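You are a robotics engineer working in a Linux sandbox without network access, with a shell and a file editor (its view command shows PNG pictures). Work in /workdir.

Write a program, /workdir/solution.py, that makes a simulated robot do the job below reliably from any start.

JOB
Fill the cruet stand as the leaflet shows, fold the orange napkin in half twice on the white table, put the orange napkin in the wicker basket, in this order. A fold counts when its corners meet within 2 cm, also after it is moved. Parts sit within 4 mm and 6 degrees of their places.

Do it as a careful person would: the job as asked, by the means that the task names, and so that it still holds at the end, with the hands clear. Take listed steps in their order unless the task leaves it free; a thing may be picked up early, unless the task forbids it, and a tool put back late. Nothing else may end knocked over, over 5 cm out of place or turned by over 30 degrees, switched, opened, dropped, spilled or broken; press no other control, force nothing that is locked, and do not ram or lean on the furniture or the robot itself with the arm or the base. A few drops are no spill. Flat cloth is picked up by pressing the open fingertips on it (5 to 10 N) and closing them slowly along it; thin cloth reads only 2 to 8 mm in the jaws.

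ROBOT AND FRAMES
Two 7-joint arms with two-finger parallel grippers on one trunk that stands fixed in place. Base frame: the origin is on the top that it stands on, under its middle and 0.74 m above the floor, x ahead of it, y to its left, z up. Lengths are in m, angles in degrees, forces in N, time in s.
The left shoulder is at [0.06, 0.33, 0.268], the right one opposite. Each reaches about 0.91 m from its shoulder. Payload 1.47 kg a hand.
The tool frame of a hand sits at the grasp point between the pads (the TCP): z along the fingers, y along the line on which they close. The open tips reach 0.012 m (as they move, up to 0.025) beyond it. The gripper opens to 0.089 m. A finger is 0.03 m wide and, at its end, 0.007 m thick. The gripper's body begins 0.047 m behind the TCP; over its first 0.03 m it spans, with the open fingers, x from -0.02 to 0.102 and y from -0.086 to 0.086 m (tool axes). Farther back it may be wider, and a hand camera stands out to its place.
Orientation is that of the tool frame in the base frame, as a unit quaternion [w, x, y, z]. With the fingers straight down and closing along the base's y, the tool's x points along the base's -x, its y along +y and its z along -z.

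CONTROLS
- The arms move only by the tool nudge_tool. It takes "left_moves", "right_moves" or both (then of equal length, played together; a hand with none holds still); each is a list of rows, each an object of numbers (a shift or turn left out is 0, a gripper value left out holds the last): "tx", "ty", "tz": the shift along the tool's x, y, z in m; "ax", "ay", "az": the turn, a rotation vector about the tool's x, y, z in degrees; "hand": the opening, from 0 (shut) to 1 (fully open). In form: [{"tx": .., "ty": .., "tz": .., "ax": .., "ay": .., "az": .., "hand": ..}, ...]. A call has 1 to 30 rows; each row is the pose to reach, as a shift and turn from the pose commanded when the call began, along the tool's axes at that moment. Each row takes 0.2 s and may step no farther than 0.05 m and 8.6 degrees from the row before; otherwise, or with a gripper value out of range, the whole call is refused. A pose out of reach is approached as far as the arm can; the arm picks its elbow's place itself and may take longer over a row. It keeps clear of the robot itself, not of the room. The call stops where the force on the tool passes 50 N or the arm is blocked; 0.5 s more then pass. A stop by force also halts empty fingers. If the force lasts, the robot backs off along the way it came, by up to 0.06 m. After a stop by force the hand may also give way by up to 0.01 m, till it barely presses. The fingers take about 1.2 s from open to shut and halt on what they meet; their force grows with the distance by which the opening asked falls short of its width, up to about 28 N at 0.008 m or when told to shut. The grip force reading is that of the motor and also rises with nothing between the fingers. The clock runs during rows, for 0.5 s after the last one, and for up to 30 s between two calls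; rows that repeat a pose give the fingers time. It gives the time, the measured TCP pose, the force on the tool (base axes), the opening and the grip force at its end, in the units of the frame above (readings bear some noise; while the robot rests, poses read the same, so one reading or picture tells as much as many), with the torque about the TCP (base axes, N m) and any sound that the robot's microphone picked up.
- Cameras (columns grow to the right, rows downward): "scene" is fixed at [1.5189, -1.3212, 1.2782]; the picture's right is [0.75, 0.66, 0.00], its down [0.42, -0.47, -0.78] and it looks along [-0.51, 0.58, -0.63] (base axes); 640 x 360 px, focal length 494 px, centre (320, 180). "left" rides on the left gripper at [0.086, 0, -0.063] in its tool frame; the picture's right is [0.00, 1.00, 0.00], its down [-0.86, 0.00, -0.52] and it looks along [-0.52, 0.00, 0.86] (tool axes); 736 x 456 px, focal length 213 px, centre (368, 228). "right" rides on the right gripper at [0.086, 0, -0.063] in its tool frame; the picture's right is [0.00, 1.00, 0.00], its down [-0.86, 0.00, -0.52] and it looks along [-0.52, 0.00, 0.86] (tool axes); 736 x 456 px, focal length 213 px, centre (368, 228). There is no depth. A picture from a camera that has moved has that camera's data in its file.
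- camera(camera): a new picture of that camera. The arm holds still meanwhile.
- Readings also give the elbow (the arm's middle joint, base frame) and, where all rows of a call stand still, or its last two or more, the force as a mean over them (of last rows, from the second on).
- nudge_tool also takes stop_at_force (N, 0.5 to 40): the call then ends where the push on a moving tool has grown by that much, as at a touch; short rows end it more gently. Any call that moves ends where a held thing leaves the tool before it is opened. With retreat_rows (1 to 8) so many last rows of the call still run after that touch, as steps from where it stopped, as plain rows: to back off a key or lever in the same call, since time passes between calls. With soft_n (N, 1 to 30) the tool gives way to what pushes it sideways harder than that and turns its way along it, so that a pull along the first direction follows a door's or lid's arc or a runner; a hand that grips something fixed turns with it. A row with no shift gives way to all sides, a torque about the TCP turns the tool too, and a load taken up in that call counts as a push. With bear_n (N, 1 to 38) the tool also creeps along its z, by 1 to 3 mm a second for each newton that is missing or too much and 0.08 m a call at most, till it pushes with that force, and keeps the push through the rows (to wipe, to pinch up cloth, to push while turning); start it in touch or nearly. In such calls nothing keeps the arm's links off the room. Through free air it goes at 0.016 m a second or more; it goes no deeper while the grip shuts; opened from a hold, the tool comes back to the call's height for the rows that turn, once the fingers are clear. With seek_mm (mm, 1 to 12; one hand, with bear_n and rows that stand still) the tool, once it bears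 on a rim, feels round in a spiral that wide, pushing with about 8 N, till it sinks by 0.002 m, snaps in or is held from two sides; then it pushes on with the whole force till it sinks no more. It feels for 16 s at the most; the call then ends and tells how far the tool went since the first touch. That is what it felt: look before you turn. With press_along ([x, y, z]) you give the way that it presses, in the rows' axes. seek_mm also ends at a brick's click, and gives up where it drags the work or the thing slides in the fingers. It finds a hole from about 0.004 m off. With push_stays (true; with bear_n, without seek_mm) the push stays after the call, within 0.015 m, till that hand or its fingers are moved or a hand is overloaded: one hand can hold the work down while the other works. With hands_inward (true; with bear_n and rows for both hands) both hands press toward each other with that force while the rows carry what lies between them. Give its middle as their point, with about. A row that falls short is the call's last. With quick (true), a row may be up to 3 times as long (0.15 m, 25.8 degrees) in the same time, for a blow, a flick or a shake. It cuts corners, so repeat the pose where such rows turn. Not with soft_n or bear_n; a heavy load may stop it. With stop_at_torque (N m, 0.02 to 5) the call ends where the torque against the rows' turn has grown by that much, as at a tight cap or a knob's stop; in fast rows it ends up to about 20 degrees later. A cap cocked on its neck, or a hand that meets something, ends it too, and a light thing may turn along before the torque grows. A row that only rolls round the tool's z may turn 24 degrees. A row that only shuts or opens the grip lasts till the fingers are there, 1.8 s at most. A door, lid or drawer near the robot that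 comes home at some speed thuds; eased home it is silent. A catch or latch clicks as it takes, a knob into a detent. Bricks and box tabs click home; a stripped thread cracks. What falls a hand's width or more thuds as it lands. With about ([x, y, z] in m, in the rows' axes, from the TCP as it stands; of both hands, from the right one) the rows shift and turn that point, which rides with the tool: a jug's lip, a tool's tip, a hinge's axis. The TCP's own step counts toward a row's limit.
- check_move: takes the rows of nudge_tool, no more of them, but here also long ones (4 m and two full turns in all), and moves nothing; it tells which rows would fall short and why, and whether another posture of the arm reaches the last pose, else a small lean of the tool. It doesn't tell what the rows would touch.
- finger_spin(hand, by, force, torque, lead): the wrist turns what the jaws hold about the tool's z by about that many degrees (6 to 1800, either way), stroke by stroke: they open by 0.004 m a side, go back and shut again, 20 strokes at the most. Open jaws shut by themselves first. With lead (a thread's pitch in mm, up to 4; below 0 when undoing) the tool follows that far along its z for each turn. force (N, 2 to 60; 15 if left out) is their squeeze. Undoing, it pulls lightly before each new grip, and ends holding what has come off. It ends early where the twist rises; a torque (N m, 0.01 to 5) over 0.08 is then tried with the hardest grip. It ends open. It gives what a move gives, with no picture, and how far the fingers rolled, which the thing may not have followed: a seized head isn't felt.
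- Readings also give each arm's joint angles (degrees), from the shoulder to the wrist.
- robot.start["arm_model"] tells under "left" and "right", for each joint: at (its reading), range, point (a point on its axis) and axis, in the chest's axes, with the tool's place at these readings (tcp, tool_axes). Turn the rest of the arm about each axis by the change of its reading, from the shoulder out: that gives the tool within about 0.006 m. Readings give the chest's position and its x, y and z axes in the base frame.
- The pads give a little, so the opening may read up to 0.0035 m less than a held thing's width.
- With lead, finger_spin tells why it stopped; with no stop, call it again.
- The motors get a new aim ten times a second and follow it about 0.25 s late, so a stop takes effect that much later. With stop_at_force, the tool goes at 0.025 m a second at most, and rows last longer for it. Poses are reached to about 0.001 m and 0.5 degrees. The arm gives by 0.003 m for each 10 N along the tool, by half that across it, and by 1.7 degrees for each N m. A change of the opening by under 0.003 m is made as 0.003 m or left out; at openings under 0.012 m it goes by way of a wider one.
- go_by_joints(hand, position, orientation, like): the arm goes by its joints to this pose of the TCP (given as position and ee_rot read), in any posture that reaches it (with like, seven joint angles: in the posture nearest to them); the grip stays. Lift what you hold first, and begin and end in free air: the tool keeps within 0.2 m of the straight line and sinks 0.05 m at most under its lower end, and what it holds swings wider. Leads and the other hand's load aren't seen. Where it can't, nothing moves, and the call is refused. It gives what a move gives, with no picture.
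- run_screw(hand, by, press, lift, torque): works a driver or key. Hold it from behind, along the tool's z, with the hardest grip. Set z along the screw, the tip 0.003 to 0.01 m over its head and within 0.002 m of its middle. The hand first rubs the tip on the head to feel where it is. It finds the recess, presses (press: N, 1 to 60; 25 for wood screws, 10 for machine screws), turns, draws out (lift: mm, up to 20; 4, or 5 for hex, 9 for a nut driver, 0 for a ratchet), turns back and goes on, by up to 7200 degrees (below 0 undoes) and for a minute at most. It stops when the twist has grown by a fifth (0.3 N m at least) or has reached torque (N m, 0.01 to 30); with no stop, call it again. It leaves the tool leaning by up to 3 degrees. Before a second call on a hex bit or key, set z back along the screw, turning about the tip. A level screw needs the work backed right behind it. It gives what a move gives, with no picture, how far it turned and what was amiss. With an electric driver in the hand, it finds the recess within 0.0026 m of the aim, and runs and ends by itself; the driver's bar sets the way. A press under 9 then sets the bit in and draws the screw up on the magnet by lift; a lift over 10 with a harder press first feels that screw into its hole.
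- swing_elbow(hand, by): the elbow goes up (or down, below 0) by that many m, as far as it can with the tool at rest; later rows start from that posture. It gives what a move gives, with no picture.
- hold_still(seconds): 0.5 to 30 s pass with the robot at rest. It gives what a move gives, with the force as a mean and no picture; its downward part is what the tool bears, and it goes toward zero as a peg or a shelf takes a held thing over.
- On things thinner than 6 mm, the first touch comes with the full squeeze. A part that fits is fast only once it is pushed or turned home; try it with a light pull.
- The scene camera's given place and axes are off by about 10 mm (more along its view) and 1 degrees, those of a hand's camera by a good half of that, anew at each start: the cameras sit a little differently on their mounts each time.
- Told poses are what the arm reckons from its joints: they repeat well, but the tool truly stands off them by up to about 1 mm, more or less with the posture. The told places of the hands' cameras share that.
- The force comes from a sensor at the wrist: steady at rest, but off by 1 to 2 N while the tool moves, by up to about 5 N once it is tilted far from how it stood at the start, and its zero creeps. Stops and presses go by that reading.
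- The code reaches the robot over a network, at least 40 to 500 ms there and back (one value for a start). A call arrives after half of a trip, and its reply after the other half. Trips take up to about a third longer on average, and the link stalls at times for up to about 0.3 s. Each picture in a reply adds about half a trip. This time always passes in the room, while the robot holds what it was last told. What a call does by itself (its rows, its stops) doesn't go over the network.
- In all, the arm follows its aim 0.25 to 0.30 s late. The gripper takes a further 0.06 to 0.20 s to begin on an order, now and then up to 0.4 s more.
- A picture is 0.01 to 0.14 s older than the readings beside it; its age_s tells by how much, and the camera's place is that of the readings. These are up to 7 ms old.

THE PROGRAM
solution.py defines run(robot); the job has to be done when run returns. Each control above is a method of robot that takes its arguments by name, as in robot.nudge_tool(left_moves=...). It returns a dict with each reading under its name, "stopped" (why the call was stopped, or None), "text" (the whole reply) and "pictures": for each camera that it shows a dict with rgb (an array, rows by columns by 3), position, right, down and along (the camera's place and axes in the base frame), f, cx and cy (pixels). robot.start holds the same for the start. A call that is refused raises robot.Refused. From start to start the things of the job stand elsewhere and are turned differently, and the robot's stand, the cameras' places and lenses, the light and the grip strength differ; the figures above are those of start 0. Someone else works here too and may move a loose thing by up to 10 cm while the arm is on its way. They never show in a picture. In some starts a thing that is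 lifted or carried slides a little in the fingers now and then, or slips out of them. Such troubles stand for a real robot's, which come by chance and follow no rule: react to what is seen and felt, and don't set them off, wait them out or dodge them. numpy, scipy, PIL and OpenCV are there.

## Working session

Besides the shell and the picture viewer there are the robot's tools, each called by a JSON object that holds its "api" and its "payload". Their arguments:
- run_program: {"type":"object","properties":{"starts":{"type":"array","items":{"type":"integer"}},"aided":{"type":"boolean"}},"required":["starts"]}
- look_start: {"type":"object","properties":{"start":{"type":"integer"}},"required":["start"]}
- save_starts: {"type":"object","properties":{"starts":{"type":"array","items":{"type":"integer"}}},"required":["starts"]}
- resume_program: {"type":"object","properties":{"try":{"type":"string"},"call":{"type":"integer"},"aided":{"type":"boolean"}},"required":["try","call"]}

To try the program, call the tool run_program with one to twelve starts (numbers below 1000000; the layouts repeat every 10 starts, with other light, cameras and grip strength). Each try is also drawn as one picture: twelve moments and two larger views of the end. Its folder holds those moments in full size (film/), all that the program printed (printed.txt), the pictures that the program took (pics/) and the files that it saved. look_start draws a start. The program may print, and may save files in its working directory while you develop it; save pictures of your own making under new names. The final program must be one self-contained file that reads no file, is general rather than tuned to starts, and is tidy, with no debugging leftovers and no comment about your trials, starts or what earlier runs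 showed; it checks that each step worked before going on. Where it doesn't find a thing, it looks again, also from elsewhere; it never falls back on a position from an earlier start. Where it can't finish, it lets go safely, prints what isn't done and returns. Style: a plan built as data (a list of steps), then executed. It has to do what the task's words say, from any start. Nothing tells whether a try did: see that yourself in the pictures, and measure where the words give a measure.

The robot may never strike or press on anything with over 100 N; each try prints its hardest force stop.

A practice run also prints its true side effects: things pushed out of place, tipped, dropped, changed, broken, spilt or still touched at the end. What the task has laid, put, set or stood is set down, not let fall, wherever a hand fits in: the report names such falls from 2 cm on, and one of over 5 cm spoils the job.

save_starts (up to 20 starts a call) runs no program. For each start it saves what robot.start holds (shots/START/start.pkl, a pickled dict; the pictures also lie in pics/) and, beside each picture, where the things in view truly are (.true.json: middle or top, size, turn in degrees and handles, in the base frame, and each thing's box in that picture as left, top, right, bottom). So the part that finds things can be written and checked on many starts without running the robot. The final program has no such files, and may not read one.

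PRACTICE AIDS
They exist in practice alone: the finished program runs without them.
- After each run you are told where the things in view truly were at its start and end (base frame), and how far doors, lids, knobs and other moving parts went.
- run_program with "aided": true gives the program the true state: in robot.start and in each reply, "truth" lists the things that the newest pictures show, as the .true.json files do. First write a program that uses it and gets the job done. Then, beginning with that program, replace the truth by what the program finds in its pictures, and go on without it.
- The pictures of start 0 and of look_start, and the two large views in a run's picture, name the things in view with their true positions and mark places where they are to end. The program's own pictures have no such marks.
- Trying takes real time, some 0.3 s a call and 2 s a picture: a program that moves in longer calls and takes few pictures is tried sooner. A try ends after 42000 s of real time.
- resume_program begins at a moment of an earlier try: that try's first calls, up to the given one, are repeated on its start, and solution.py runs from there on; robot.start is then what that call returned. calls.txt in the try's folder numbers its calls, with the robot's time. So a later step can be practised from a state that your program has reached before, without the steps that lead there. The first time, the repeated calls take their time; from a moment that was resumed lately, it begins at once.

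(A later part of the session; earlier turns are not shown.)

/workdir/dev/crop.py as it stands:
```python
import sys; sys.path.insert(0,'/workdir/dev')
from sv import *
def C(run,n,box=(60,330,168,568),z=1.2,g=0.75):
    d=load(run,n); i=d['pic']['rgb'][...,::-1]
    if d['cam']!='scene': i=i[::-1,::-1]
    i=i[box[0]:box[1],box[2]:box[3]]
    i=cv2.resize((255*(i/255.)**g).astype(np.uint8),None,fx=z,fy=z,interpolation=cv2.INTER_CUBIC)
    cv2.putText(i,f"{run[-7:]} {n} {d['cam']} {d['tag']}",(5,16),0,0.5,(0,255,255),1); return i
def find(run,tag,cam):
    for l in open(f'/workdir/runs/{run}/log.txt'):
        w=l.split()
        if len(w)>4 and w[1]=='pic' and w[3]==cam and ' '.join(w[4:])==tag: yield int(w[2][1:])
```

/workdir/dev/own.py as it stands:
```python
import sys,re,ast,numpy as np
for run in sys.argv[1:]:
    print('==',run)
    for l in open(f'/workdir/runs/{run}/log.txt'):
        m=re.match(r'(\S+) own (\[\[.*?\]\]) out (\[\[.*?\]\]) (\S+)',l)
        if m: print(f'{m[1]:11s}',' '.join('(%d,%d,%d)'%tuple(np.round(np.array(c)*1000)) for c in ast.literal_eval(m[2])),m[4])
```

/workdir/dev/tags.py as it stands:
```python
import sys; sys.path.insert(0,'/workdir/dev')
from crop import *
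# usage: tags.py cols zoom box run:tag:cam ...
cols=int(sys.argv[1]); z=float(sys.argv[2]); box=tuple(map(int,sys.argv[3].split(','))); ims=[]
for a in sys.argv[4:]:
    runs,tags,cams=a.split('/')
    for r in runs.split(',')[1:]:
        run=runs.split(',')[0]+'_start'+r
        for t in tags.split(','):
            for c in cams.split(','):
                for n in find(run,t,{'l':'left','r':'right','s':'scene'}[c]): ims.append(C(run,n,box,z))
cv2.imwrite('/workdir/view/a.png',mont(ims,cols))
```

{"api": "run_program", "payload": {"starts": [0,1,2,3,4,5,6,7,9,10], "aided": true}}

```text
start 0: the program ran to its end; ended at 182 s after 112 calls; force stops 0; side effects: none; picture: runs/015_start0/film.png
truly, at the start (base frame, m): cruet stand middle [0.485, -0.145, 0.082], turned 90.0 degrees; table oil bottle middle [0.676, -0.338, 0.068], turned 81.0 degrees; green sauce bottle middle [0.765, -0.353, 0.068], turned 81.0 degrees; table vinegar bottle middle [0.587, -0.323, 0.068], turned 81.0 degrees; table salt shaker middle [0.629, -0.406, 0.037], turned 81.0 degrees; table pepper shaker middle [0.767, -0.429, 0.037], turned 81.0 degrees; table paprika shaker middle [0.56, -0.394, 0.037], turned 81.0 degrees; toothpick holder middle [0.698, -0.418, 0.037], turned 81.0 degrees; orange napkin middle [0.663, 0.375, 0.0], its own corners [[0.838, 0.196, 0.001], [0.839, 0.54, 0.001], [0.497, 0.547, 0.001], [0.496, 0.203, 0.001]], 100% lying open; white table top [0.39, -0.025, 0.0], turned 90.0 degrees; wicker basket inside top [0.7, 0.006, 0.004], turned 94.0 degrees; cruet leaflet middle [0.229, -0.368, 0.133], turned 86.0 degrees
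truly, at the end (base frame, m): cruet stand middle [0.483, -0.146, 0.082], turned 91.0 degrees; table oil bottle middle [0.676, -0.338, 0.068], turned 81.0 degrees; green sauce bottle middle [0.765, -0.353, 0.068], turned 81.0 degrees; table vinegar bottle middle [0.587, -0.323, 0.068], turned 81.0 degrees; table salt shaker middle [0.629, -0.406, 0.037], turned 81.0 degrees; table pepper shaker middle [0.767, -0.429, 0.037], turned 81.0 degrees; table paprika shaker middle [0.56, -0.394, 0.037], turned 81.0 degrees; toothpick holder middle [0.698, -0.418, 0.037], turned 81.0 degrees; orange napkin middle [0.731, 0.054, 0.022], its own corners [[0.769, -0.005, 0.019], [0.676, 0.065, 0.005], [0.701, 0.175, 0.016], [0.645, 0.106, 0.006]], 22% lying open; white table top [0.39, -0.025, 0.0], turned 90.0 degrees; wicker basket inside top [0.7, 0.006, 0.004], turned 94.0 degrees; wicker basket middle [0.7, 0.006, 0.019], turned 94.0 degrees; brown cruet tray middle [0.671, -0.37, 0.006], turned 81.0 degrees
truly, parts that move: burger press plunger slides from 0 (shut) to 85 (open) mm: -0 at the start, -0 to -0 on the way, -0 at the end; salad spinner basket turns from 0 (shut) to 360 (open) degrees: -0 at the start, -0 to -0 on the way, -0 at the end; salad spinner lid turns from 0 (shut) to 105 (open) degrees: -0 at the start, -0 to -0 on the way, -0 at the end; salad spinner crank turns from 0 (shut) to 360 (open) degrees: -0 at the start, -0 to -0 on the way, -0 at the end
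(0.046, 0.003, 6, 0.02, 30)
f1 it 0 rolls [1.2, 1.1] o [0.0024, 0.0024] [0.0024, 0.0024]
 low (1,-12) -0.2 340
FOLD1 R (16,10) L (9,4) z 19
 moved (-3,0) (1,0)
f2 it 5 rolls [1.1, 0.6] o [0.0128, 0.0108] [0.0128, 0.0108]
 drag 0.0 pair (-14,101) at (13,-76)
 drag 0.05 pair (32,135) at (-12,-79)
 drag 0.1 pair (36,129) at (-10,-73)
 drag 0.1 pair (42,134) at (-4,-72)
FOLD2 R (-122,115) L (55,131) z 35
c it 6 rolls [1.9, 0.9] o [0.004, 0.0] [0.0028, 0.0]
 up R (-52,115,114) L (-105,94,-178) z 219
BASKET R (-124,111,-13) L (25,110,11) R-L (19,-70) max 192 z 53

start 1: the program ran to its end; ended at 173 s after 90 calls; force stops 0; side effects: cs stand is still touched; basket napkin is still touched; picture: runs/015_start1/film.png
truly, at the start (base frame, m): cruet stand middle [0.485, -0.045, 0.082], turned 90.0 degrees; table oil bottle middle [0.684, -0.261, 0.068], turned 88.0 degrees; green sauce bottle middle [0.774, -0.265, 0.068], turned 88.0 degrees; table vinegar bottle middle [0.594, -0.257, 0.068], turned 88.0 degrees; table salt shaker middle [0.646, -0.334, 0.037], turned 88.0 degrees; table pepper shaker middle [0.785, -0.34, 0.037], turned 88.0 degrees; table paprika shaker middle [0.576, -0.331, 0.037], turned 88.0 degrees; toothpick holder middle [0.716, -0.337, 0.037], turned 88.0 degrees; orange napkin middle [0.612, 0.437, 0.0], its own corners [[0.8, 0.272, 0.001], [0.774, 0.615, 0.001], [0.433, 0.595, 0.001], [0.459, 0.252, 0.001]], 100% lying open; white table top [0.39, 0.075, 0.0], turned 90.0 degrees; wicker basket inside top [0.693, 0.087, 0.004], turned 91.0 degrees; cruet leaflet middle [0.27, -0.297, 0.133], turned 90.0 degrees
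truly, at the end (base frame, m): cruet stand middle [0.404, -0.047, 0.082], turned 111.0 degrees; table oil bottle middle [0.684, -0.261, 0.068], turned 88.0 degrees; green sauce bottle middle [0.774, -0.265, 0.068], turned 88.0 degrees; table vinegar bottle middle [0.594, -0.257, 0.068], turned 88.0 degrees; table salt shaker middle [0.646, -0.334, 0.037], turned 88.0 degrees; table pepper shaker middle [0.785, -0.34, 0.037], turned 88.0 degrees; table paprika shaker middle [0.576, -0.331, 0.037], turned 88.0 degrees; toothpick holder middle [0.716, -0.337, 0.037], turned 88.0 degrees; orange napkin middle [0.444, 0.154, 0.008], its own corners [[0.468, 0.177, 0.002], [0.346, 0.12, 0.012], [0.384, 0.299, 0.004], [0.417, 0.209, 0.014]], 31% lying open; white table top [0.39, 0.075, 0.0], turned 90.0 degrees; wicker basket inside top [0.693, 0.087, 0.004], turned 91.0 degrees; wicker basket middle [0.693, 0.087, 0.019], turned 91.0 degrees; cruet leaflet middle [0.257, -0.303, 0.133], turned 94.0 degrees
truly, parts that move: burger press plunger slides from 0 (shut) to 85 (open) mm: -0 at the start, -0 to -0 on the way, -0 at the end; salad spinner basket turns from 0 (shut) to 360 (open) degrees: -0 at the start, -0 to -0 on the way, -0 at the end; salad spinner lid turns from 0 (shut) to 105 (open) degrees: -0 at the start, -0 to -0 on the way, -0 at the end
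(0.046, 0.008, 6, 0.02, 30)
f1 it 1 rolls [1.0, 1.0] o [0.0032, 0.0024] [0.0021, 0.0024]
 low (8,-11) 1.2 342
FOLD1 R (16,10) L (18,3) z 19
 moved (-1,-1) (0,0)
f2 it 5 rolls [1.2, 1.1] o [0.0123, 0.0038] [0.0123, 0.0035]
 drag 0.0 pair (-31,125) at (24,-88)
 drag 0.05 pair (22,147) at (7,-83)
 drag 0.1 pair (50,149) at (-4,-84)
 drag 0.1 pair (49,172,-8) at (6,-89)
FOLD2 R (-45,42,14) L (66,171,-8) R-L (76,-27) max 183 z 44
TROUBLE c:go the right hand fell short of its goal

start 2: the program ran to its end; ended at 204 s after 111 calls; force stops 0; side effects: none; picture: runs/015_start2/film.png
truly, at the start (base frame, m): cruet stand middle [0.485, -0.249, 0.082], turned 91.0 degrees; table oil bottle middle [0.639, -0.441, 0.068], turned 93.0 degrees; green sauce bottle middle [0.729, -0.436, 0.068], turned 93.0 degrees; table vinegar bottle middle [0.549, -0.446, 0.068], turned 93.0 degrees; table salt shaker middle [0.608, -0.518, 0.037], turned 93.0 degrees; table pepper shaker middle [0.748, -0.51, 0.037], turned 93.0 degrees; table paprika shaker middle [0.538, -0.521, 0.037], turned 93.0 degrees; toothpick holder middle [0.678, -0.514, 0.037], turned 93.0 degrees; orange napkin middle [0.619, 0.246, 0.0], its own corners [[0.805, 0.078, 0.001], [0.784, 0.421, 0.001], [0.442, 0.407, 0.001], [0.463, 0.064, 0.001]], 100% lying open; white table top [0.39, -0.125, 0.0], turned 90.0 degrees; wicker basket inside top [0.699, -0.117, 0.004], turned 88.0 degrees; cruet leaflet middle [0.239, -0.46, 0.133], turned 93.0 degrees; wicker basket middle [0.699, -0.117, 0.019], turned 88.0 degrees
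truly, at the end (base frame, m): cruet stand middle [0.485, -0.249, 0.082], turned 91.0 degrees; table oil bottle middle [0.639, -0.441, 0.068], turned 93.0 degrees; green sauce bottle middle [0.729, -0.436, 0.068], turned 93.0 degrees; table vinegar bottle middle [0.549, -0.446, 0.068], turned 93.0 degrees; table salt shaker middle [0.608, -0.518, 0.037], turned 93.0 degrees; table pepper shaker middle [0.748, -0.51, 0.037], turned 93.0 degrees; table paprika shaker middle [0.538, -0.521, 0.037], turned 93.0 degrees; toothpick holder middle [0.678, -0.514, 0.037], turned 93.0 degrees; orange napkin middle [0.723, -0.106, 0.014], its own corners [[0.633, -0.035, 0.006], [0.651, -0.041, 0.005], [0.742, -0.003, 0.028], [0.635, -0.047, 0.009]], 26% lying open; white table top [0.39, -0.125, 0.0], turned 90.0 degrees; wicker basket inside top [0.699, -0.117, 0.004], turned 88.0 degrees; wicker basket middle [0.699, -0.117, 0.019], turned 88.0 degrees; brown cruet tray middle [0.641, -0.474, 0.006], turned 93.0 degrees
truly, parts that move: burger press plunger slides from 0 (shut) to 85 (open) mm: -0 at the start, -0 to -0 on the way, -0 at the end; salad spinner basket turns from 0 (shut) to 360 (open) degrees: -0 at the start, -0 to -0 on the way, -0 at the end; salad spinner lid turns from 0 (shut) to 105 (open) degrees: -0 at the start, -0 to -0 on the way, -0 at the end
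(0.046, 0.003, 6, 0.04, 40)
f1 it 3 rolls [1.2, 0.9] o [0.0019, 0.0024] [0.0019, 0.0024]
 low (-3,-8) -0.4 342
FOLD1 R (16,8) L (6,1) z 18
 moved (-4,0) (2,-1)
f2 it 3 rolls [1.4, 1.1] o [0.0041, 0.012] [0.0041, 0.0115]
 drag 0.0 pair (12,7) at (0,-13)
 drag 0.05 pair (10,5) at (-5,-18)
 drag 0.1 pair (11,5) at (-10,-15)
 drag 0.1 pair (15,9) at (-9,-17)
FOLD2 R (3,-14) L (16,8) R-L (-5,-9) max 23 z 25
c it 6 rolls [2.6, 2.3] o [0.006, 0.0127] [0.0053, 0.0101]
 up R (-1,-13) L (-96,-42,-195) z 228
BASKET R (2,-12) L (91,38,23) R-L (-62,-19,-9) max 117 z 46

start 3: the program ran to its end; ended at 181 s after 107 calls; force stops 0; side effects: basket napkin is still touched; picture: runs/015_start3/film.png
truly, at the start (base frame, m): cruet stand middle [0.466, 0.052, 0.082], turned 91.0 degrees; table oil bottle middle [0.665, -0.168, 0.068], turned 87.0 degrees; green sauce bottle middle [0.755, -0.174, 0.068], turned 87.0 degrees; table vinegar bottle middle [0.575, -0.163, 0.068], turned 87.0 degrees; table salt shaker middle [0.626, -0.241, 0.037], turned 87.0 degrees; table pepper shaker middle [0.766, -0.249, 0.037], turned 87.0 degrees; table paprika shaker middle [0.556, -0.237, 0.037], turned 87.0 degrees; toothpick holder middle [0.696, -0.245, 0.037], turned 87.0 degrees; orange napkin middle [0.645, 0.561, 0.0], its own corners [[0.838, 0.402, 0.001], [0.802, 0.743, 0.001], [0.461, 0.714, 0.001], [0.497, 0.372, 0.001]], 100% lying open; white table top [0.39, 0.175, 0.0], turned 90.0 degrees; wicker basket inside top [0.71, 0.126, 0.004], turned 93.0 degrees
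truly, at the end (base frame, m): cruet stand middle [0.492, 0.056, 0.082], turned 86.0 degrees; table oil bottle middle [0.665, -0.168, 0.068], turned 87.0 degrees; green sauce bottle middle [0.755, -0.174, 0.068], turned 87.0 degrees; table vinegar bottle middle [0.575, -0.163, 0.068], turned 87.0 degrees; table salt shaker middle [0.626, -0.241, 0.037], turned 87.0 degrees; table pepper shaker middle [0.766, -0.249, 0.037], turned 87.0 degrees; table paprika shaker middle [0.556, -0.237, 0.037], turned 87.0 degrees; toothpick holder middle [0.696, -0.245, 0.037], turned 87.0 degrees; orange napkin middle [0.71, 0.27, 0.141], its own corners [[0.709, 0.286, 0.172], [0.703, 0.302, 0.187], [0.753, 0.356, 0.15], [0.695, 0.333, 0.203]], 12% lying open; white table top [0.39, 0.175, 0.0], turned 90.0 degrees; wicker basket inside top [0.71, 0.126, 0.004], turned 93.0 degrees; wicker basket middle [0.71, 0.126, 0.019], turned 93.0 degrees; brown cruet tray middle [0.663, -0.201, 0.006], turned 87.0 degrees
truly, parts that move: burger press plunger slides from 0 (shut) to 85 (open) mm: -0 at the start, -0 to -0 on the way, -0 at the end; salad spinner basket turns from 0 (shut) to 360 (open) degrees: -0 at the start, -0 to -0 on the way, -0 at the end; salad spinner lid turns from 0 (shut) to 105 (open) degrees: -0 at the start, -0 to -0 on the way, -0 at the end; salad spinner crank turns from 0 (shut) to 360 (open) degrees: -0 at the start, -0 to -0 on the way, -0 at the end
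(0.046, 0.008, 6, 0.04, 20)
f1 it 2 rolls [1.1, 0.7] o [0.0031, 0.0023] [0.0023, 0.0023]
 low (5,-18) 0.8 340
FOLD1 R (22,9) L (9,5) z 18
 moved (0,0) (0,0)
f2 it 4 rolls [1.5, 0.7] o [0.0121, 0.0043] [0.0121, 0.0039]
 drag 0.0 pair (55,27) at (5,-35)
 drag 0.05 pair (28,14) at (-9,-29)
 drag 0.1 pair (23,81) at (3,-39)
 drag 0.1 pair (32,102) at (7,-39)
FOLD2 R (-38,55,-8) L (35,102) R-L (21,-44) max 124 z 40
c it 6 rolls [4.7, 0.6] o [0.0035, 0.0012] [0.0035, 0.0012]
 up R (-15,53,16) L (23,65,-51) R-L (-11,-25,30) max 97 z 223
TROUBLE c:up stopped in row 9 (right hand): the held thing left the tool; the commanded pose is now the measured one

start 4: the program ran to its end; ended at 178 s after 113 calls; force stops 0; side effects: none; picture: runs/015_start4/film.png
truly, at the start (base frame, m): cruet stand middle [0.485, 0.005, 0.082], turned 90.0 degrees; table oil bottle middle [0.636, -0.18, 0.068], turned 98.0 degrees; green sauce bottle middle [0.725, -0.168, 0.068], turned 98.0 degrees; table vinegar bottle middle [0.547, -0.192, 0.068], turned 98.0 degrees; table salt shaker middle [0.611, -0.259, 0.037], turned 98.0 degrees; table pepper shaker middle [0.75, -0.241, 0.037], turned 98.0 degrees; table paprika shaker middle [0.542, -0.269, 0.037], turned 98.0 degrees; toothpick holder middle [0.68, -0.25, 0.037], turned 98.0 degrees; orange napkin middle [0.647, 0.527, 0.0], its own corners [[0.813, 0.339, 0.001], [0.831, 0.683, 0.001], [0.49, 0.707, 0.001], [0.472, 0.363, 0.001]], 100% lying open; white table top [0.39, 0.125, 0.0], turned 90.0 degrees; wicker basket inside top [0.699, 0.159, 0.004], turned 95.0 degrees; cruet leaflet middle [0.252, -0.215, 0.133], turned 87.0 degrees
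truly, at the end (base frame, m): cruet stand middle [0.382, 0.0, 0.082], turned 101.0 degrees; table oil bottle middle [0.636, -0.18, 0.068], turned 98.0 degrees; green sauce bottle middle [0.725, -0.168, 0.068], turned 98.0 degrees; table vinegar bottle middle [0.547, -0.192, 0.068], turned 98.0 degrees; table salt shaker middle [0.611, -0.259, 0.037], turned 98.0 degrees; table pepper shaker middle [0.75, -0.241, 0.037], turned 98.0 degrees; table paprika shaker middle [0.542, -0.269, 0.037], turned 98.0 degrees; toothpick holder middle [0.68, -0.25, 0.037], turned 98.0 degrees; orange napkin middle [0.64, 0.239, 0.021], its own corners [[0.628, 0.179, 0.012], [0.527, 0.249, 0.001], [0.591, 0.363, 0.002], [0.631, 0.236, 0.024]], 25% lying open; white table top [0.39, 0.125, 0.0], turned 90.0 degrees; wicker basket inside top [0.699, 0.159, 0.004], turned 95.0 degrees; wicker basket middle [0.699, 0.159, 0.019], turned 95.0 degrees; brown cruet tray middle [0.64, -0.213, 0.006], turned 98.0 degrees
truly, parts that move: burger press plunger slides from 0 (shut) to 85 (open) mm: -0 at the start, -0 to -0 on the way, -0 at the end; salad spinner basket turns from 0 (shut) to 360 (open) degrees: -0 at the start, -0 to -0 on the way, -0 at the end; salad spinner lid turns from 0 (shut) to 105 (open) degrees: -0 at the start, -0 to -0 on the way, -0 at the end
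(0.046, 0.003, 8, 0.02, 20)
f1 it 1 rolls [1.2, 1.1] o [0.0027, 0.002] [0.0025, 0.002]
 low (8,-14) 0.2 341
FOLD1 R (20,10) L (19,4) z 17
 moved (-2,-1) (0,0)
f2 it 5 rolls [1.3, 1.0] o [0.008, 0.0107] [0.008, 0.0105]
 drag 0.0 pair (2,112) at (17,-76)
 drag 0.05 pair (22,120) at (-15,-83)
 drag 0.1 pair (24,118) at (-11,-76)
 drag 0.1 pair (29,121) at (-14,-72)
FOLD2 R (-145,121,-7) L (53,113) z 33
c it 6 rolls [1.9, 6.2] o [0.002, 0.0285] [0.002, 0.0285]
 up R (-7,94,189) L (32,118) z 213
BASKET R (3,57,12) L (64,114) R-L (70,-98,16) max 187 z 62

start 5: the program ran to its end; ended at 198 s after 115 calls; force stops 0; side effects: none; picture: runs/015_start5/film.png
truly, at the start (base frame, m): cruet stand middle [0.485, -0.095, 0.082], turned 90.0 degrees; table oil bottle middle [0.651, -0.292, 0.068], turned 80.0 degrees; green sauce bottle middle [0.739, -0.307, 0.068], turned 80.0 degrees; table vinegar bottle middle [0.562, -0.276, 0.068], turned 80.0 degrees; table salt shaker middle [0.603, -0.36, 0.037], turned 80.0 degrees; table pepper shaker middle [0.741, -0.384, 0.037], turned 80.0 degrees; table paprika shaker middle [0.534, -0.348, 0.037], turned 80.0 degrees; toothpick holder middle [0.672, -0.372, 0.037], turned 80.0 degrees; orange napkin middle [0.665, 0.389, 0.0], its own corners [[0.834, 0.204, 0.001], [0.846, 0.547, 0.001], [0.505, 0.567, 0.001], [0.492, 0.223, 0.001]], 100% lying open; white table top [0.39, 0.025, 0.0], turned 90.0 degrees; wicker basket inside top [0.706, -0.007, 0.004], turned 98.0 degrees; cruet leaflet middle [0.249, -0.325, 0.133], turned 100.0 degrees
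truly, at the end (base frame, m): cruet stand middle [0.46, -0.094, 0.082], turned 96.0 degrees; table oil bottle middle [0.651, -0.292, 0.068], turned 80.0 degrees; green sauce bottle middle [0.739, -0.307, 0.068], turned 80.0 degrees; table vinegar bottle middle [0.562, -0.276, 0.068], turned 80.0 degrees; table salt shaker middle [0.603, -0.36, 0.037], turned 80.0 degrees; table pepper shaker middle [0.741, -0.384, 0.037], turned 80.0 degrees; table paprika shaker middle [0.534, -0.348, 0.037], turned 80.0 degrees; toothpick holder middle [0.672, -0.372, 0.037], turned 80.0 degrees; orange napkin middle [0.733, 0.058, 0.02], its own corners [[0.787, 0.021, 0.012], [0.639, 0.034, 0.005], [0.687, 0.182, 0.01], [0.646, 0.06, 0.005]], 23% lying open; white table top [0.39, 0.025, 0.0], turned 90.0 degrees; wicker basket inside top [0.706, -0.007, 0.004], turned 98.0 degrees; wicker basket middle [0.706, -0.007, 0.019], turned 98.0 degrees; brown cruet tray middle [0.645, -0.324, 0.006], turned 80.0 degrees
truly, parts that move: burger press plunger slides from 0 (shut) to 85 (open) mm: -0 at the start, -0 to -0 on the way, -0 at the end; salad spinner basket turns from 0 (shut) to 360 (open) degrees: -0 at the start, -0 to -0 on the way, -0 at the end; salad spinner lid turns from 0 (shut) to 105 (open) degrees: -0 at the start, -0 to -0 on the way, -0 at the end; salad spinner crank turns from 0 (shut) to 360 (open) degrees: -0 at the start, -0 to -0 on the way, -0 at the end
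(0.046, 0.008, 6, 0.02, 40)
f1 it 1 rolls [1.1, 1.2] o [0.0024, 0.0024] [0.0024, 0.0024]
 low (5,-12) 0.3 340
FOLD1 R (10,9) L (18,2) z 19
 moved (0,0) (1,1)
f2 it 5 rolls [1.2, 0.8] o [0.0127, 0.0103] [0.0127, 0.0103]
 drag 0.0 pair (-14,100) at (12,-76)
 drag 0.05 pair (32,136) at (-13,-84)
 drag 0.1 pair (40,135) at (-9,-74)
 drag 0.1 pair (38,132) at (-7,-76)
FOLD2 R (-146,112,-11) L (57,128) z 37
c it 6 rolls [1.2, 0.6] o [0.0036, 0.0] [0.0032, 0.0]
 up R (-44,93,133) L (-84,126,-192) z 223
BASKET R (-141,39,-7) L (48,148) R-L (53,-68) max 189 z 66

start 6: the program ran to its end; ended at 215 s after 115 calls; force stops 0; side effects: none; picture: runs/015_start6/film.png
truly, at the start (base frame, m): cruet stand middle [0.485, -0.145, 0.082], turned 90.0 degrees; table oil bottle middle [0.662, -0.338, 0.068], turned 80.0 degrees; green sauce bottle middle [0.75, -0.353, 0.068], turned 80.0 degrees; table vinegar bottle middle [0.573, -0.323, 0.068], turned 80.0 degrees; table salt shaker middle [0.615, -0.406, 0.037], turned 80.0 degrees; table pepper shaker middle [0.753, -0.429, 0.037], turned 80.0 degrees; table paprika shaker middle [0.546, -0.395, 0.037], turned 80.0 degrees; toothpick holder middle [0.684, -0.418, 0.037], turned 80.0 degrees; orange napkin middle [0.582, 0.348, 0.0], its own corners [[0.793, 0.213, 0.001], [0.716, 0.548, 0.001], [0.381, 0.478, 0.001], [0.458, 0.143, 0.001]], 100% lying open; white table top [0.39, -0.025, 0.0], turned 90.0 degrees; wicker basket inside top [0.693, -0.042, 0.004], turned 92.0 degrees; cruet leaflet middle [0.254, -0.394, 0.133], turned 90.0 degrees
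truly, at the end (base frame, m): cruet stand middle [0.783, -0.214, 0.108], turned 93.0 degrees; table oil bottle middle [0.662, -0.338, 0.068], turned 80.0 degrees; green sauce bottle middle [0.75, -0.353, 0.068], turned 80.0 degrees; table vinegar bottle middle [0.573, -0.323, 0.068], turned 80.0 degrees; table salt shaker middle [0.615, -0.406, 0.037], turned 80.0 degrees; table pepper shaker middle [0.753, -0.429, 0.037], turned 80.0 degrees; toothpick holder middle [0.684, -0.418, 0.037], turned 80.0 degrees; orange napkin middle [0.703, -0.03, 0.015], its own corners [[0.734, -0.051, 0.01], [0.587, -0.054, 0.016], [0.666, 0.111, 0.03], [0.64, 0.043, 0.02]], 30% lying open; white table top [0.39, -0.025, 0.0], turned 90.0 degrees; wicker basket inside top [0.694, -0.042, 0.004], turned 92.0 degrees; wicker basket middle [0.694, -0.042, 0.019], turned 92.0 degrees; brown cruet tray middle [0.656, -0.371, 0.006], turned 80.0 degrees
truly, parts that move: burger press plunger slides from 0 (shut) to 85 (open) mm: -0 at the start, -0 to -0 on the way, -0 at the end; salad spinner basket turns from 0 (shut) to 360 (open) degrees: -0 at the start, -0 to -0 on the way, -0 at the end; salad spinner lid turns from 0 (shut) to 105 (open) degrees: -0 at the start, -0 to -0 on the way, -0 at the end; salad spinner crank turns from 0 (shut) to 360 (open) degrees: -0 at the start, -0 to -0 on the way, -0 at the end
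(0.042, 0.003, 6, 0.02, 30)
f1 it 3 rolls [1.1, 1.0] o [0.0024, 0.0044] [0.0024, 0.002]
 low (7,-12) 0.3 340
FOLD1 R (15,9) L (8,4) z 18
 moved (-4,-1) (1,0)
f2 it 4 rolls [1.6, 0.9] o [0.0121, 0.0112] [0.0121, 0.0108]
 drag 0.0 pair (31,172) at (-2,-71)
 drag 0.05 pair (41,196) at (-9,-91)
 drag 0.1 pair (56,213) at (1,-90)
 drag 0.1 pair (53,217,-9) at (5,-91)
FOLD2 R (-69,21,27) L (98,198,-10) z 32
c it 6 rolls [2.5, 8.9] o [0.0011, 0.002] [0.0011, 0.002]
 up R (67,98,113) L (-47,205,-9) z 211
BASKET R (-94,94,10) L (79,165,14) R-L (61,-32,-8) max 183 z 44

start 7: the program ran to its end; ended at 191 s after 117 calls; force stops 0; side effects: none; picture: runs/015_start7/film.png
truly, at the start (base frame, m): cruet stand middle [0.485, -0.145, 0.082], turned 90.0 degrees; table oil bottle middle [0.654, -0.334, 0.068], turned 94.0 degrees; green sauce bottle middle [0.744, -0.328, 0.068], turned 94.0 degrees; table vinegar bottle middle [0.565, -0.341, 0.068], turned 94.0 degrees; table salt shaker middle [0.625, -0.412, 0.037], turned 94.0 degrees; table pepper shaker middle [0.764, -0.402, 0.037], turned 94.0 degrees; table paprika shaker middle [0.555, -0.416, 0.037], turned 94.0 degrees; toothpick holder middle [0.694, -0.407, 0.037], turned 94.0 degrees; orange napkin middle [0.653, 0.349, 0.0], its own corners [[0.836, 0.179, 0.001], [0.821, 0.522, 0.001], [0.479, 0.513, 0.001], [0.494, 0.17, 0.001]], 100% lying open; white table top [0.39, -0.025, 0.0], turned 90.0 degrees; wicker basket inside top [0.694, -0.009, 0.004], turned 88.0 degrees
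truly, at the end (base frame, m): cruet stand middle [0.485, -0.145, 0.082], turned 90.0 degrees; table oil bottle middle [0.654, -0.334, 0.068], turned 94.0 degrees; green sauce bottle middle [0.744, -0.328, 0.068], turned 94.0 degrees; table vinegar bottle middle [0.565, -0.341, 0.068], turned 94.0 degrees; table salt shaker middle [0.625, -0.412, 0.037], turned 94.0 degrees; table pepper shaker middle [0.764, -0.402, 0.037], turned 94.0 degrees; table paprika shaker middle [0.555, -0.416, 0.037], turned 94.0 degrees; toothpick holder middle [0.694, -0.407, 0.037], turned 94.0 degrees; orange napkin middle [0.714, 0.054, 0.019], its own corners [[0.676, 0.003, 0.019], [0.632, 0.054, 0.005], [0.678, 0.177, 0.001], [0.625, 0.085, 0.012]], 27% lying open; white table top [0.39, -0.025, 0.0], turned 90.0 degrees; wicker basket inside top [0.694, -0.009, 0.004], turned 88.0 degrees; wicker basket middle [0.694, -0.009, 0.019], turned 88.0 degrees; brown cruet tray middle [0.657, -0.367, 0.006], turned 94.0 degrees
truly, parts that move: burger press plunger slides from 0 (shut) to 85 (open) mm: -0 at the start, -0 to -0 on the way, -0 at the end; salad spinner basket turns from 0 (shut) to 360 (open) degrees: -0 at the start, -0 to -0 on the way, -0 at the end; salad spinner lid turns from 0 (shut) to 105 (open) degrees: -0 at the start, -0 to -0 on the way, -0 at the end; salad spinner crank turns from 0 (shut) to 360 (open) degrees: -0 at the start, -0 to -0 on the way, -0 at the end
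(0.042, 0.008, 6, 0.04, 20)
f1 it 6 rolls [1.2, 1.5] o [0.0052, 0.0032] [0.002, 0.0024]
 low (3,-12) 1.0 342
FOLD1 R (21,10) L (18,4) z 18
 moved (-1,-1) (1,-1)
f2 it 4 rolls [1.1, 0.9] o [0.0132, 0.0044] [0.0132, 0.0036]
 drag 0.0 pair (11,89) at (19,-46)
 drag 0.05 pair (15,93) at (5,-41)
 drag 0.1 pair (16,96) at (5,-37)
 drag 0.1 pair (16,100) at (2,-40)
FOLD2 R (-55,82,24) L (19,100) R-L (34,-55,12) max 154 z 32
c it 6 rolls [2.5, 2.0] o [0.0072, 0.0] [0.0028, 0.0]
 up R (-6,83,50) L (-86,83,-189) z 229
BASKET R (-51,82,-7) L (46,123) R-L (-4,-72,12) max 174 z 62

start 9: the program ran to its end; ended at 179 s after 110 calls; force stops 0; side effects: none; picture: runs/015_start9/film.png
truly, at the start (base frame, m): cruet stand middle [0.464, -0.236, 0.082], turned 92.0 degrees; table oil bottle middle [0.669, -0.44, 0.068], turned 94.0 degrees; green sauce bottle middle [0.759, -0.433, 0.068], turned 94.0 degrees; table vinegar bottle middle [0.579, -0.446, 0.068], turned 94.0 degrees; table salt shaker middle [0.639, -0.517, 0.037], turned 94.0 degrees; table pepper shaker middle [0.779, -0.507, 0.037], turned 94.0 degrees; table paprika shaker middle [0.57, -0.522, 0.037], turned 94.0 degrees; toothpick holder middle [0.709, -0.512, 0.037], turned 94.0 degrees; orange napkin middle [0.611, 0.243, 0.0], its own corners [[0.772, 0.051, 0.001], [0.798, 0.394, 0.001], [0.458, 0.427, 0.001], [0.432, 0.084, 0.001]], 100% lying open; white table top [0.39, -0.125, 0.0], turned 90.0 degrees; wicker basket inside top [0.706, -0.089, 0.004], turned 88.0 degrees; cruet leaflet middle [0.261, -0.465, 0.133], turned 93.0 degrees
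truly, at the end (base frame, m): cruet stand middle [0.464, -0.236, 0.082], turned 92.0 degrees; table oil bottle middle [0.669, -0.44, 0.068], turned 94.0 degrees; green sauce bottle middle [0.759, -0.433, 0.068], turned 94.0 degrees; table vinegar bottle middle [0.579, -0.446, 0.068], turned 94.0 degrees; table salt shaker middle [0.639, -0.517, 0.037], turned 94.0 degrees; table pepper shaker middle [0.779, -0.507, 0.037], turned 94.0 degrees; table paprika shaker middle [0.57, -0.522, 0.037], turned 94.0 degrees; toothpick holder middle [0.709, -0.512, 0.037], turned 94.0 degrees; orange napkin middle [0.718, -0.035, 0.017], its own corners [[0.779, -0.092, 0.019], [0.65, -0.037, 0.005], [0.64, 0.042, 0.001], [0.639, 0.007, 0.008]], 24% lying open; white table top [0.39, -0.125, 0.0], turned 90.0 degrees; wicker basket inside top [0.706, -0.089, 0.004], turned 88.0 degrees; wicker basket middle [0.706, -0.089, 0.019], turned 88.0 degrees; brown cruet tray middle [0.671, -0.473, 0.006], turned 94.0 degrees
truly, parts that move: burger press plunger slides from 0 (shut) to 85 (open) mm: -0 at the start, -0 to -0 on the way, -0 at the end; salad spinner basket turns from 0 (shut) to 360 (open) degrees: -0 at the start, -0 to -0 on the way, -0 at the end; salad spinner lid turns from 0 (shut) to 105 (open) degrees: -0 at the start, -0 to -0 on the way, -0 at the end
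(0.05, 0.008, 6, 0.04, 40)
f1 it 0 rolls [1.1, 1.1] o [0.002, 0.0027] [0.002, 0.0024]
 low (11,4) -1.6 341
FOLD1 R (6,0) L (8,-4) z 19
 moved (-1,1) (1,1)
f2 it 4 rolls [1.5, 0.7] o [0.0116, 0.0108] [0.0112, 0.0104]
 drag 0.0 pair (-2,123) at (21,-49)
 drag 0.05 pair (21,141) at (9,-52)
 drag 0.1 pair (27,142) at (10,-45)
 drag 0.1 pair (30,144) at (14,-44)
FOLD2 R (-135,126,-8) L (36,145) z 35
c it 6 rolls [0.9, 0.9] o [0.0032, 0.0] [0.0032, 0.0]
 up R (-16,103,122) L (-52,36,-49) R-L (29,-22,-20) max 160 z 234
BASKET R (-140,99,-11) L (-10,79) R-L (64,-45,10) max 193 z 56

start 10: the program ran to its end; ended at 219 s after 118 calls; force stops 0; side effects: none; picture: runs/015_start10/film.png
truly, at the start (base frame, m): cruet stand middle [0.485, -0.145, 0.082], turned 90.0 degrees; table oil bottle middle [0.676, -0.338, 0.068], turned 81.0 degrees; green sauce bottle middle [0.765, -0.353, 0.068], turned 81.0 degrees; table vinegar bottle middle [0.587, -0.323, 0.068], turned 81.0 degrees; table salt shaker middle [0.629, -0.406, 0.037], turned 81.0 degrees; table pepper shaker middle [0.767, -0.429, 0.037], turned 81.0 degrees; table paprika shaker middle [0.56, -0.394, 0.037], turned 81.0 degrees; toothpick holder middle [0.698, -0.418, 0.037], turned 81.0 degrees; orange napkin middle [0.663, 0.375, 0.0], its own corners [[0.838, 0.196, 0.001], [0.839, 0.54, 0.001], [0.497, 0.547, 0.001], [0.496, 0.203, 0.001]], 100% lying open; white table top [0.39, -0.025, 0.0], turned 90.0 degrees; wicker basket inside top [0.7, 0.006, 0.004], turned 94.0 degrees; cruet leaflet middle [0.229, -0.368, 0.133], turned 86.0 degrees; wicker basket middle [0.7, 0.006, 0.019], turned 94.0 degrees
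truly, at the end (base frame, m): cruet stand middle [0.485, -0.145, 0.082], turned 90.0 degrees; table oil bottle middle [0.676, -0.338, 0.068], turned 81.0 degrees; green sauce bottle middle [0.765, -0.353, 0.068], turned 81.0 degrees; table vinegar bottle middle [0.587, -0.323, 0.068], turned 81.0 degrees; table salt shaker middle [0.629, -0.406, 0.037], turned 81.0 degrees; table pepper shaker middle [0.767, -0.429, 0.037], turned 81.0 degrees; table paprika shaker middle [0.56, -0.394, 0.037], turned 81.0 degrees; toothpick holder middle [0.698, -0.418, 0.037], turned 81.0 degrees; orange napkin middle [0.714, 0.006, 0.01], its own corners [[0.632, 0.085, 0.01], [0.65, 0.076, 0.005], [0.647, 0.086, 0.012], [0.632, 0.074, 0.023]], 25% lying open; white table top [0.39, -0.025, 0.0], turned 90.0 degrees; wicker basket inside top [0.7, 0.006, 0.004], turned 94.0 degrees; wicker basket middle [0.7, 0.006, 0.019], turned 94.0 degrees; brown cruet tray middle [0.671, -0.37, 0.006], turned 81.0 degrees
truly, parts that move: burger press plunger slides from 0 (shut) to 85 (open) mm: -0 at the start, -0 to -0 on the way, -0 at the end; salad spinner basket turns from 0 (shut) to 360 (open) degrees: -0 at the start, -0 to -0 on the way, -0 at the end; salad spinner lid turns from 0 (shut) to 105 (open) degrees: -0 at the start, -0 to -0 on the way, -0 at the end; salad spinner crank turns from 0 (shut) to 360 (open) degrees: -0 at the start, -0 to -0 on the way, -0 at the end
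(0.046, 0.003, 4, 0.01, 12)
f1 it 6 rolls [1.2, 1.0] o [0.0035, 0.0025] [0.002, 0.0025]
 low (12,-8) -0.5 341
FOLD1 R (25,9) L (18,3) z 18
 moved (-4,-1) (2,-1)
f2 it 5 rolls [1.2, 0.9] o [0.012, 0.0132] [0.0112, 0.0132]
 drag 0.0 pair (17,20) at (-4,-11)
 drag 0.05 pair (19,21) at (-7,-8)
 drag 0.1 pair (21,23) at (-12,-11)
 drag 0.1 pair (16,19) at (-4,-8)
FOLD2 R (-6,-12,11) L (17,18) R-L (17,-2,8) max 31 z 30
c it 6 rolls [2.7, 2.8] o [0.004, 0.0035] [0.004, 0.0035]
 up R (-1,-13,30) L (0,11) R-L (0,2,16) max 34 z 234
BASKET R (0,-11,13) L (-3,10,7) R-L (-17,-1,8) max 25 z 35
```

```bash
cd /workdir && python dev/tags.py 5 0.8 60,400,130,610 015,0,9/f1:open/r 015,0,9/f1:done/r 015,2/f1:done/r 015,0,9,2,10,5/f2:pinched/l 015,0,9,2,10,5/f2:pinched/r 015,0,9,2,10,5/f2:laid0/l; python dev/own.py 015_start0 015_start9 015_start2 | grep -E "==|f1:done|f2:pinched|f2:hang|laid0"
```

```text
== 015_start0
f1:done     (281,184,1) (530,417,1) (539,413,1) (299,179,2) 0.019
f2:pinched  (312,210,5) (528,417,1) (536,413,1) (321,201,23) 0.024
f2:hang     (293,70,213) (377,100,1) (357,196,12) (344,213,339) 0.339
f2:laid0    (484,71,2) (370,96,1) (356,197,3) (483,214,127) 0.127
== 015_start9
f1:done     (297,159,1) (562,375,1) (564,366,2) (301,154,2) 0.019
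f2:pinched  (335,189,5) (559,374,1) (557,367,2) (340,183,9) 0.027
f2:hang     (300,69,211) (380,118,1) (373,237,31) (346,217,325) 0.342
f2:laid0    (500,49,13) (372,113,1) (370,236,1) (489,218,116) 0.133
== 015_start2
f1:done     (279,161,1) (542,379,1) (547,375,1) (295,154,2) 0.018
f2:pinched  (314,192,5) (538,378,1) (543,373,1) (322,181,10) 0.023
f2:hang     (349,227,320) (357,207,12) (357,196,16) (349,217,325) 0.338
f2:laid0    (489,226,109) (344,207,1) (356,214,2) (489,216,115) 0.127
```

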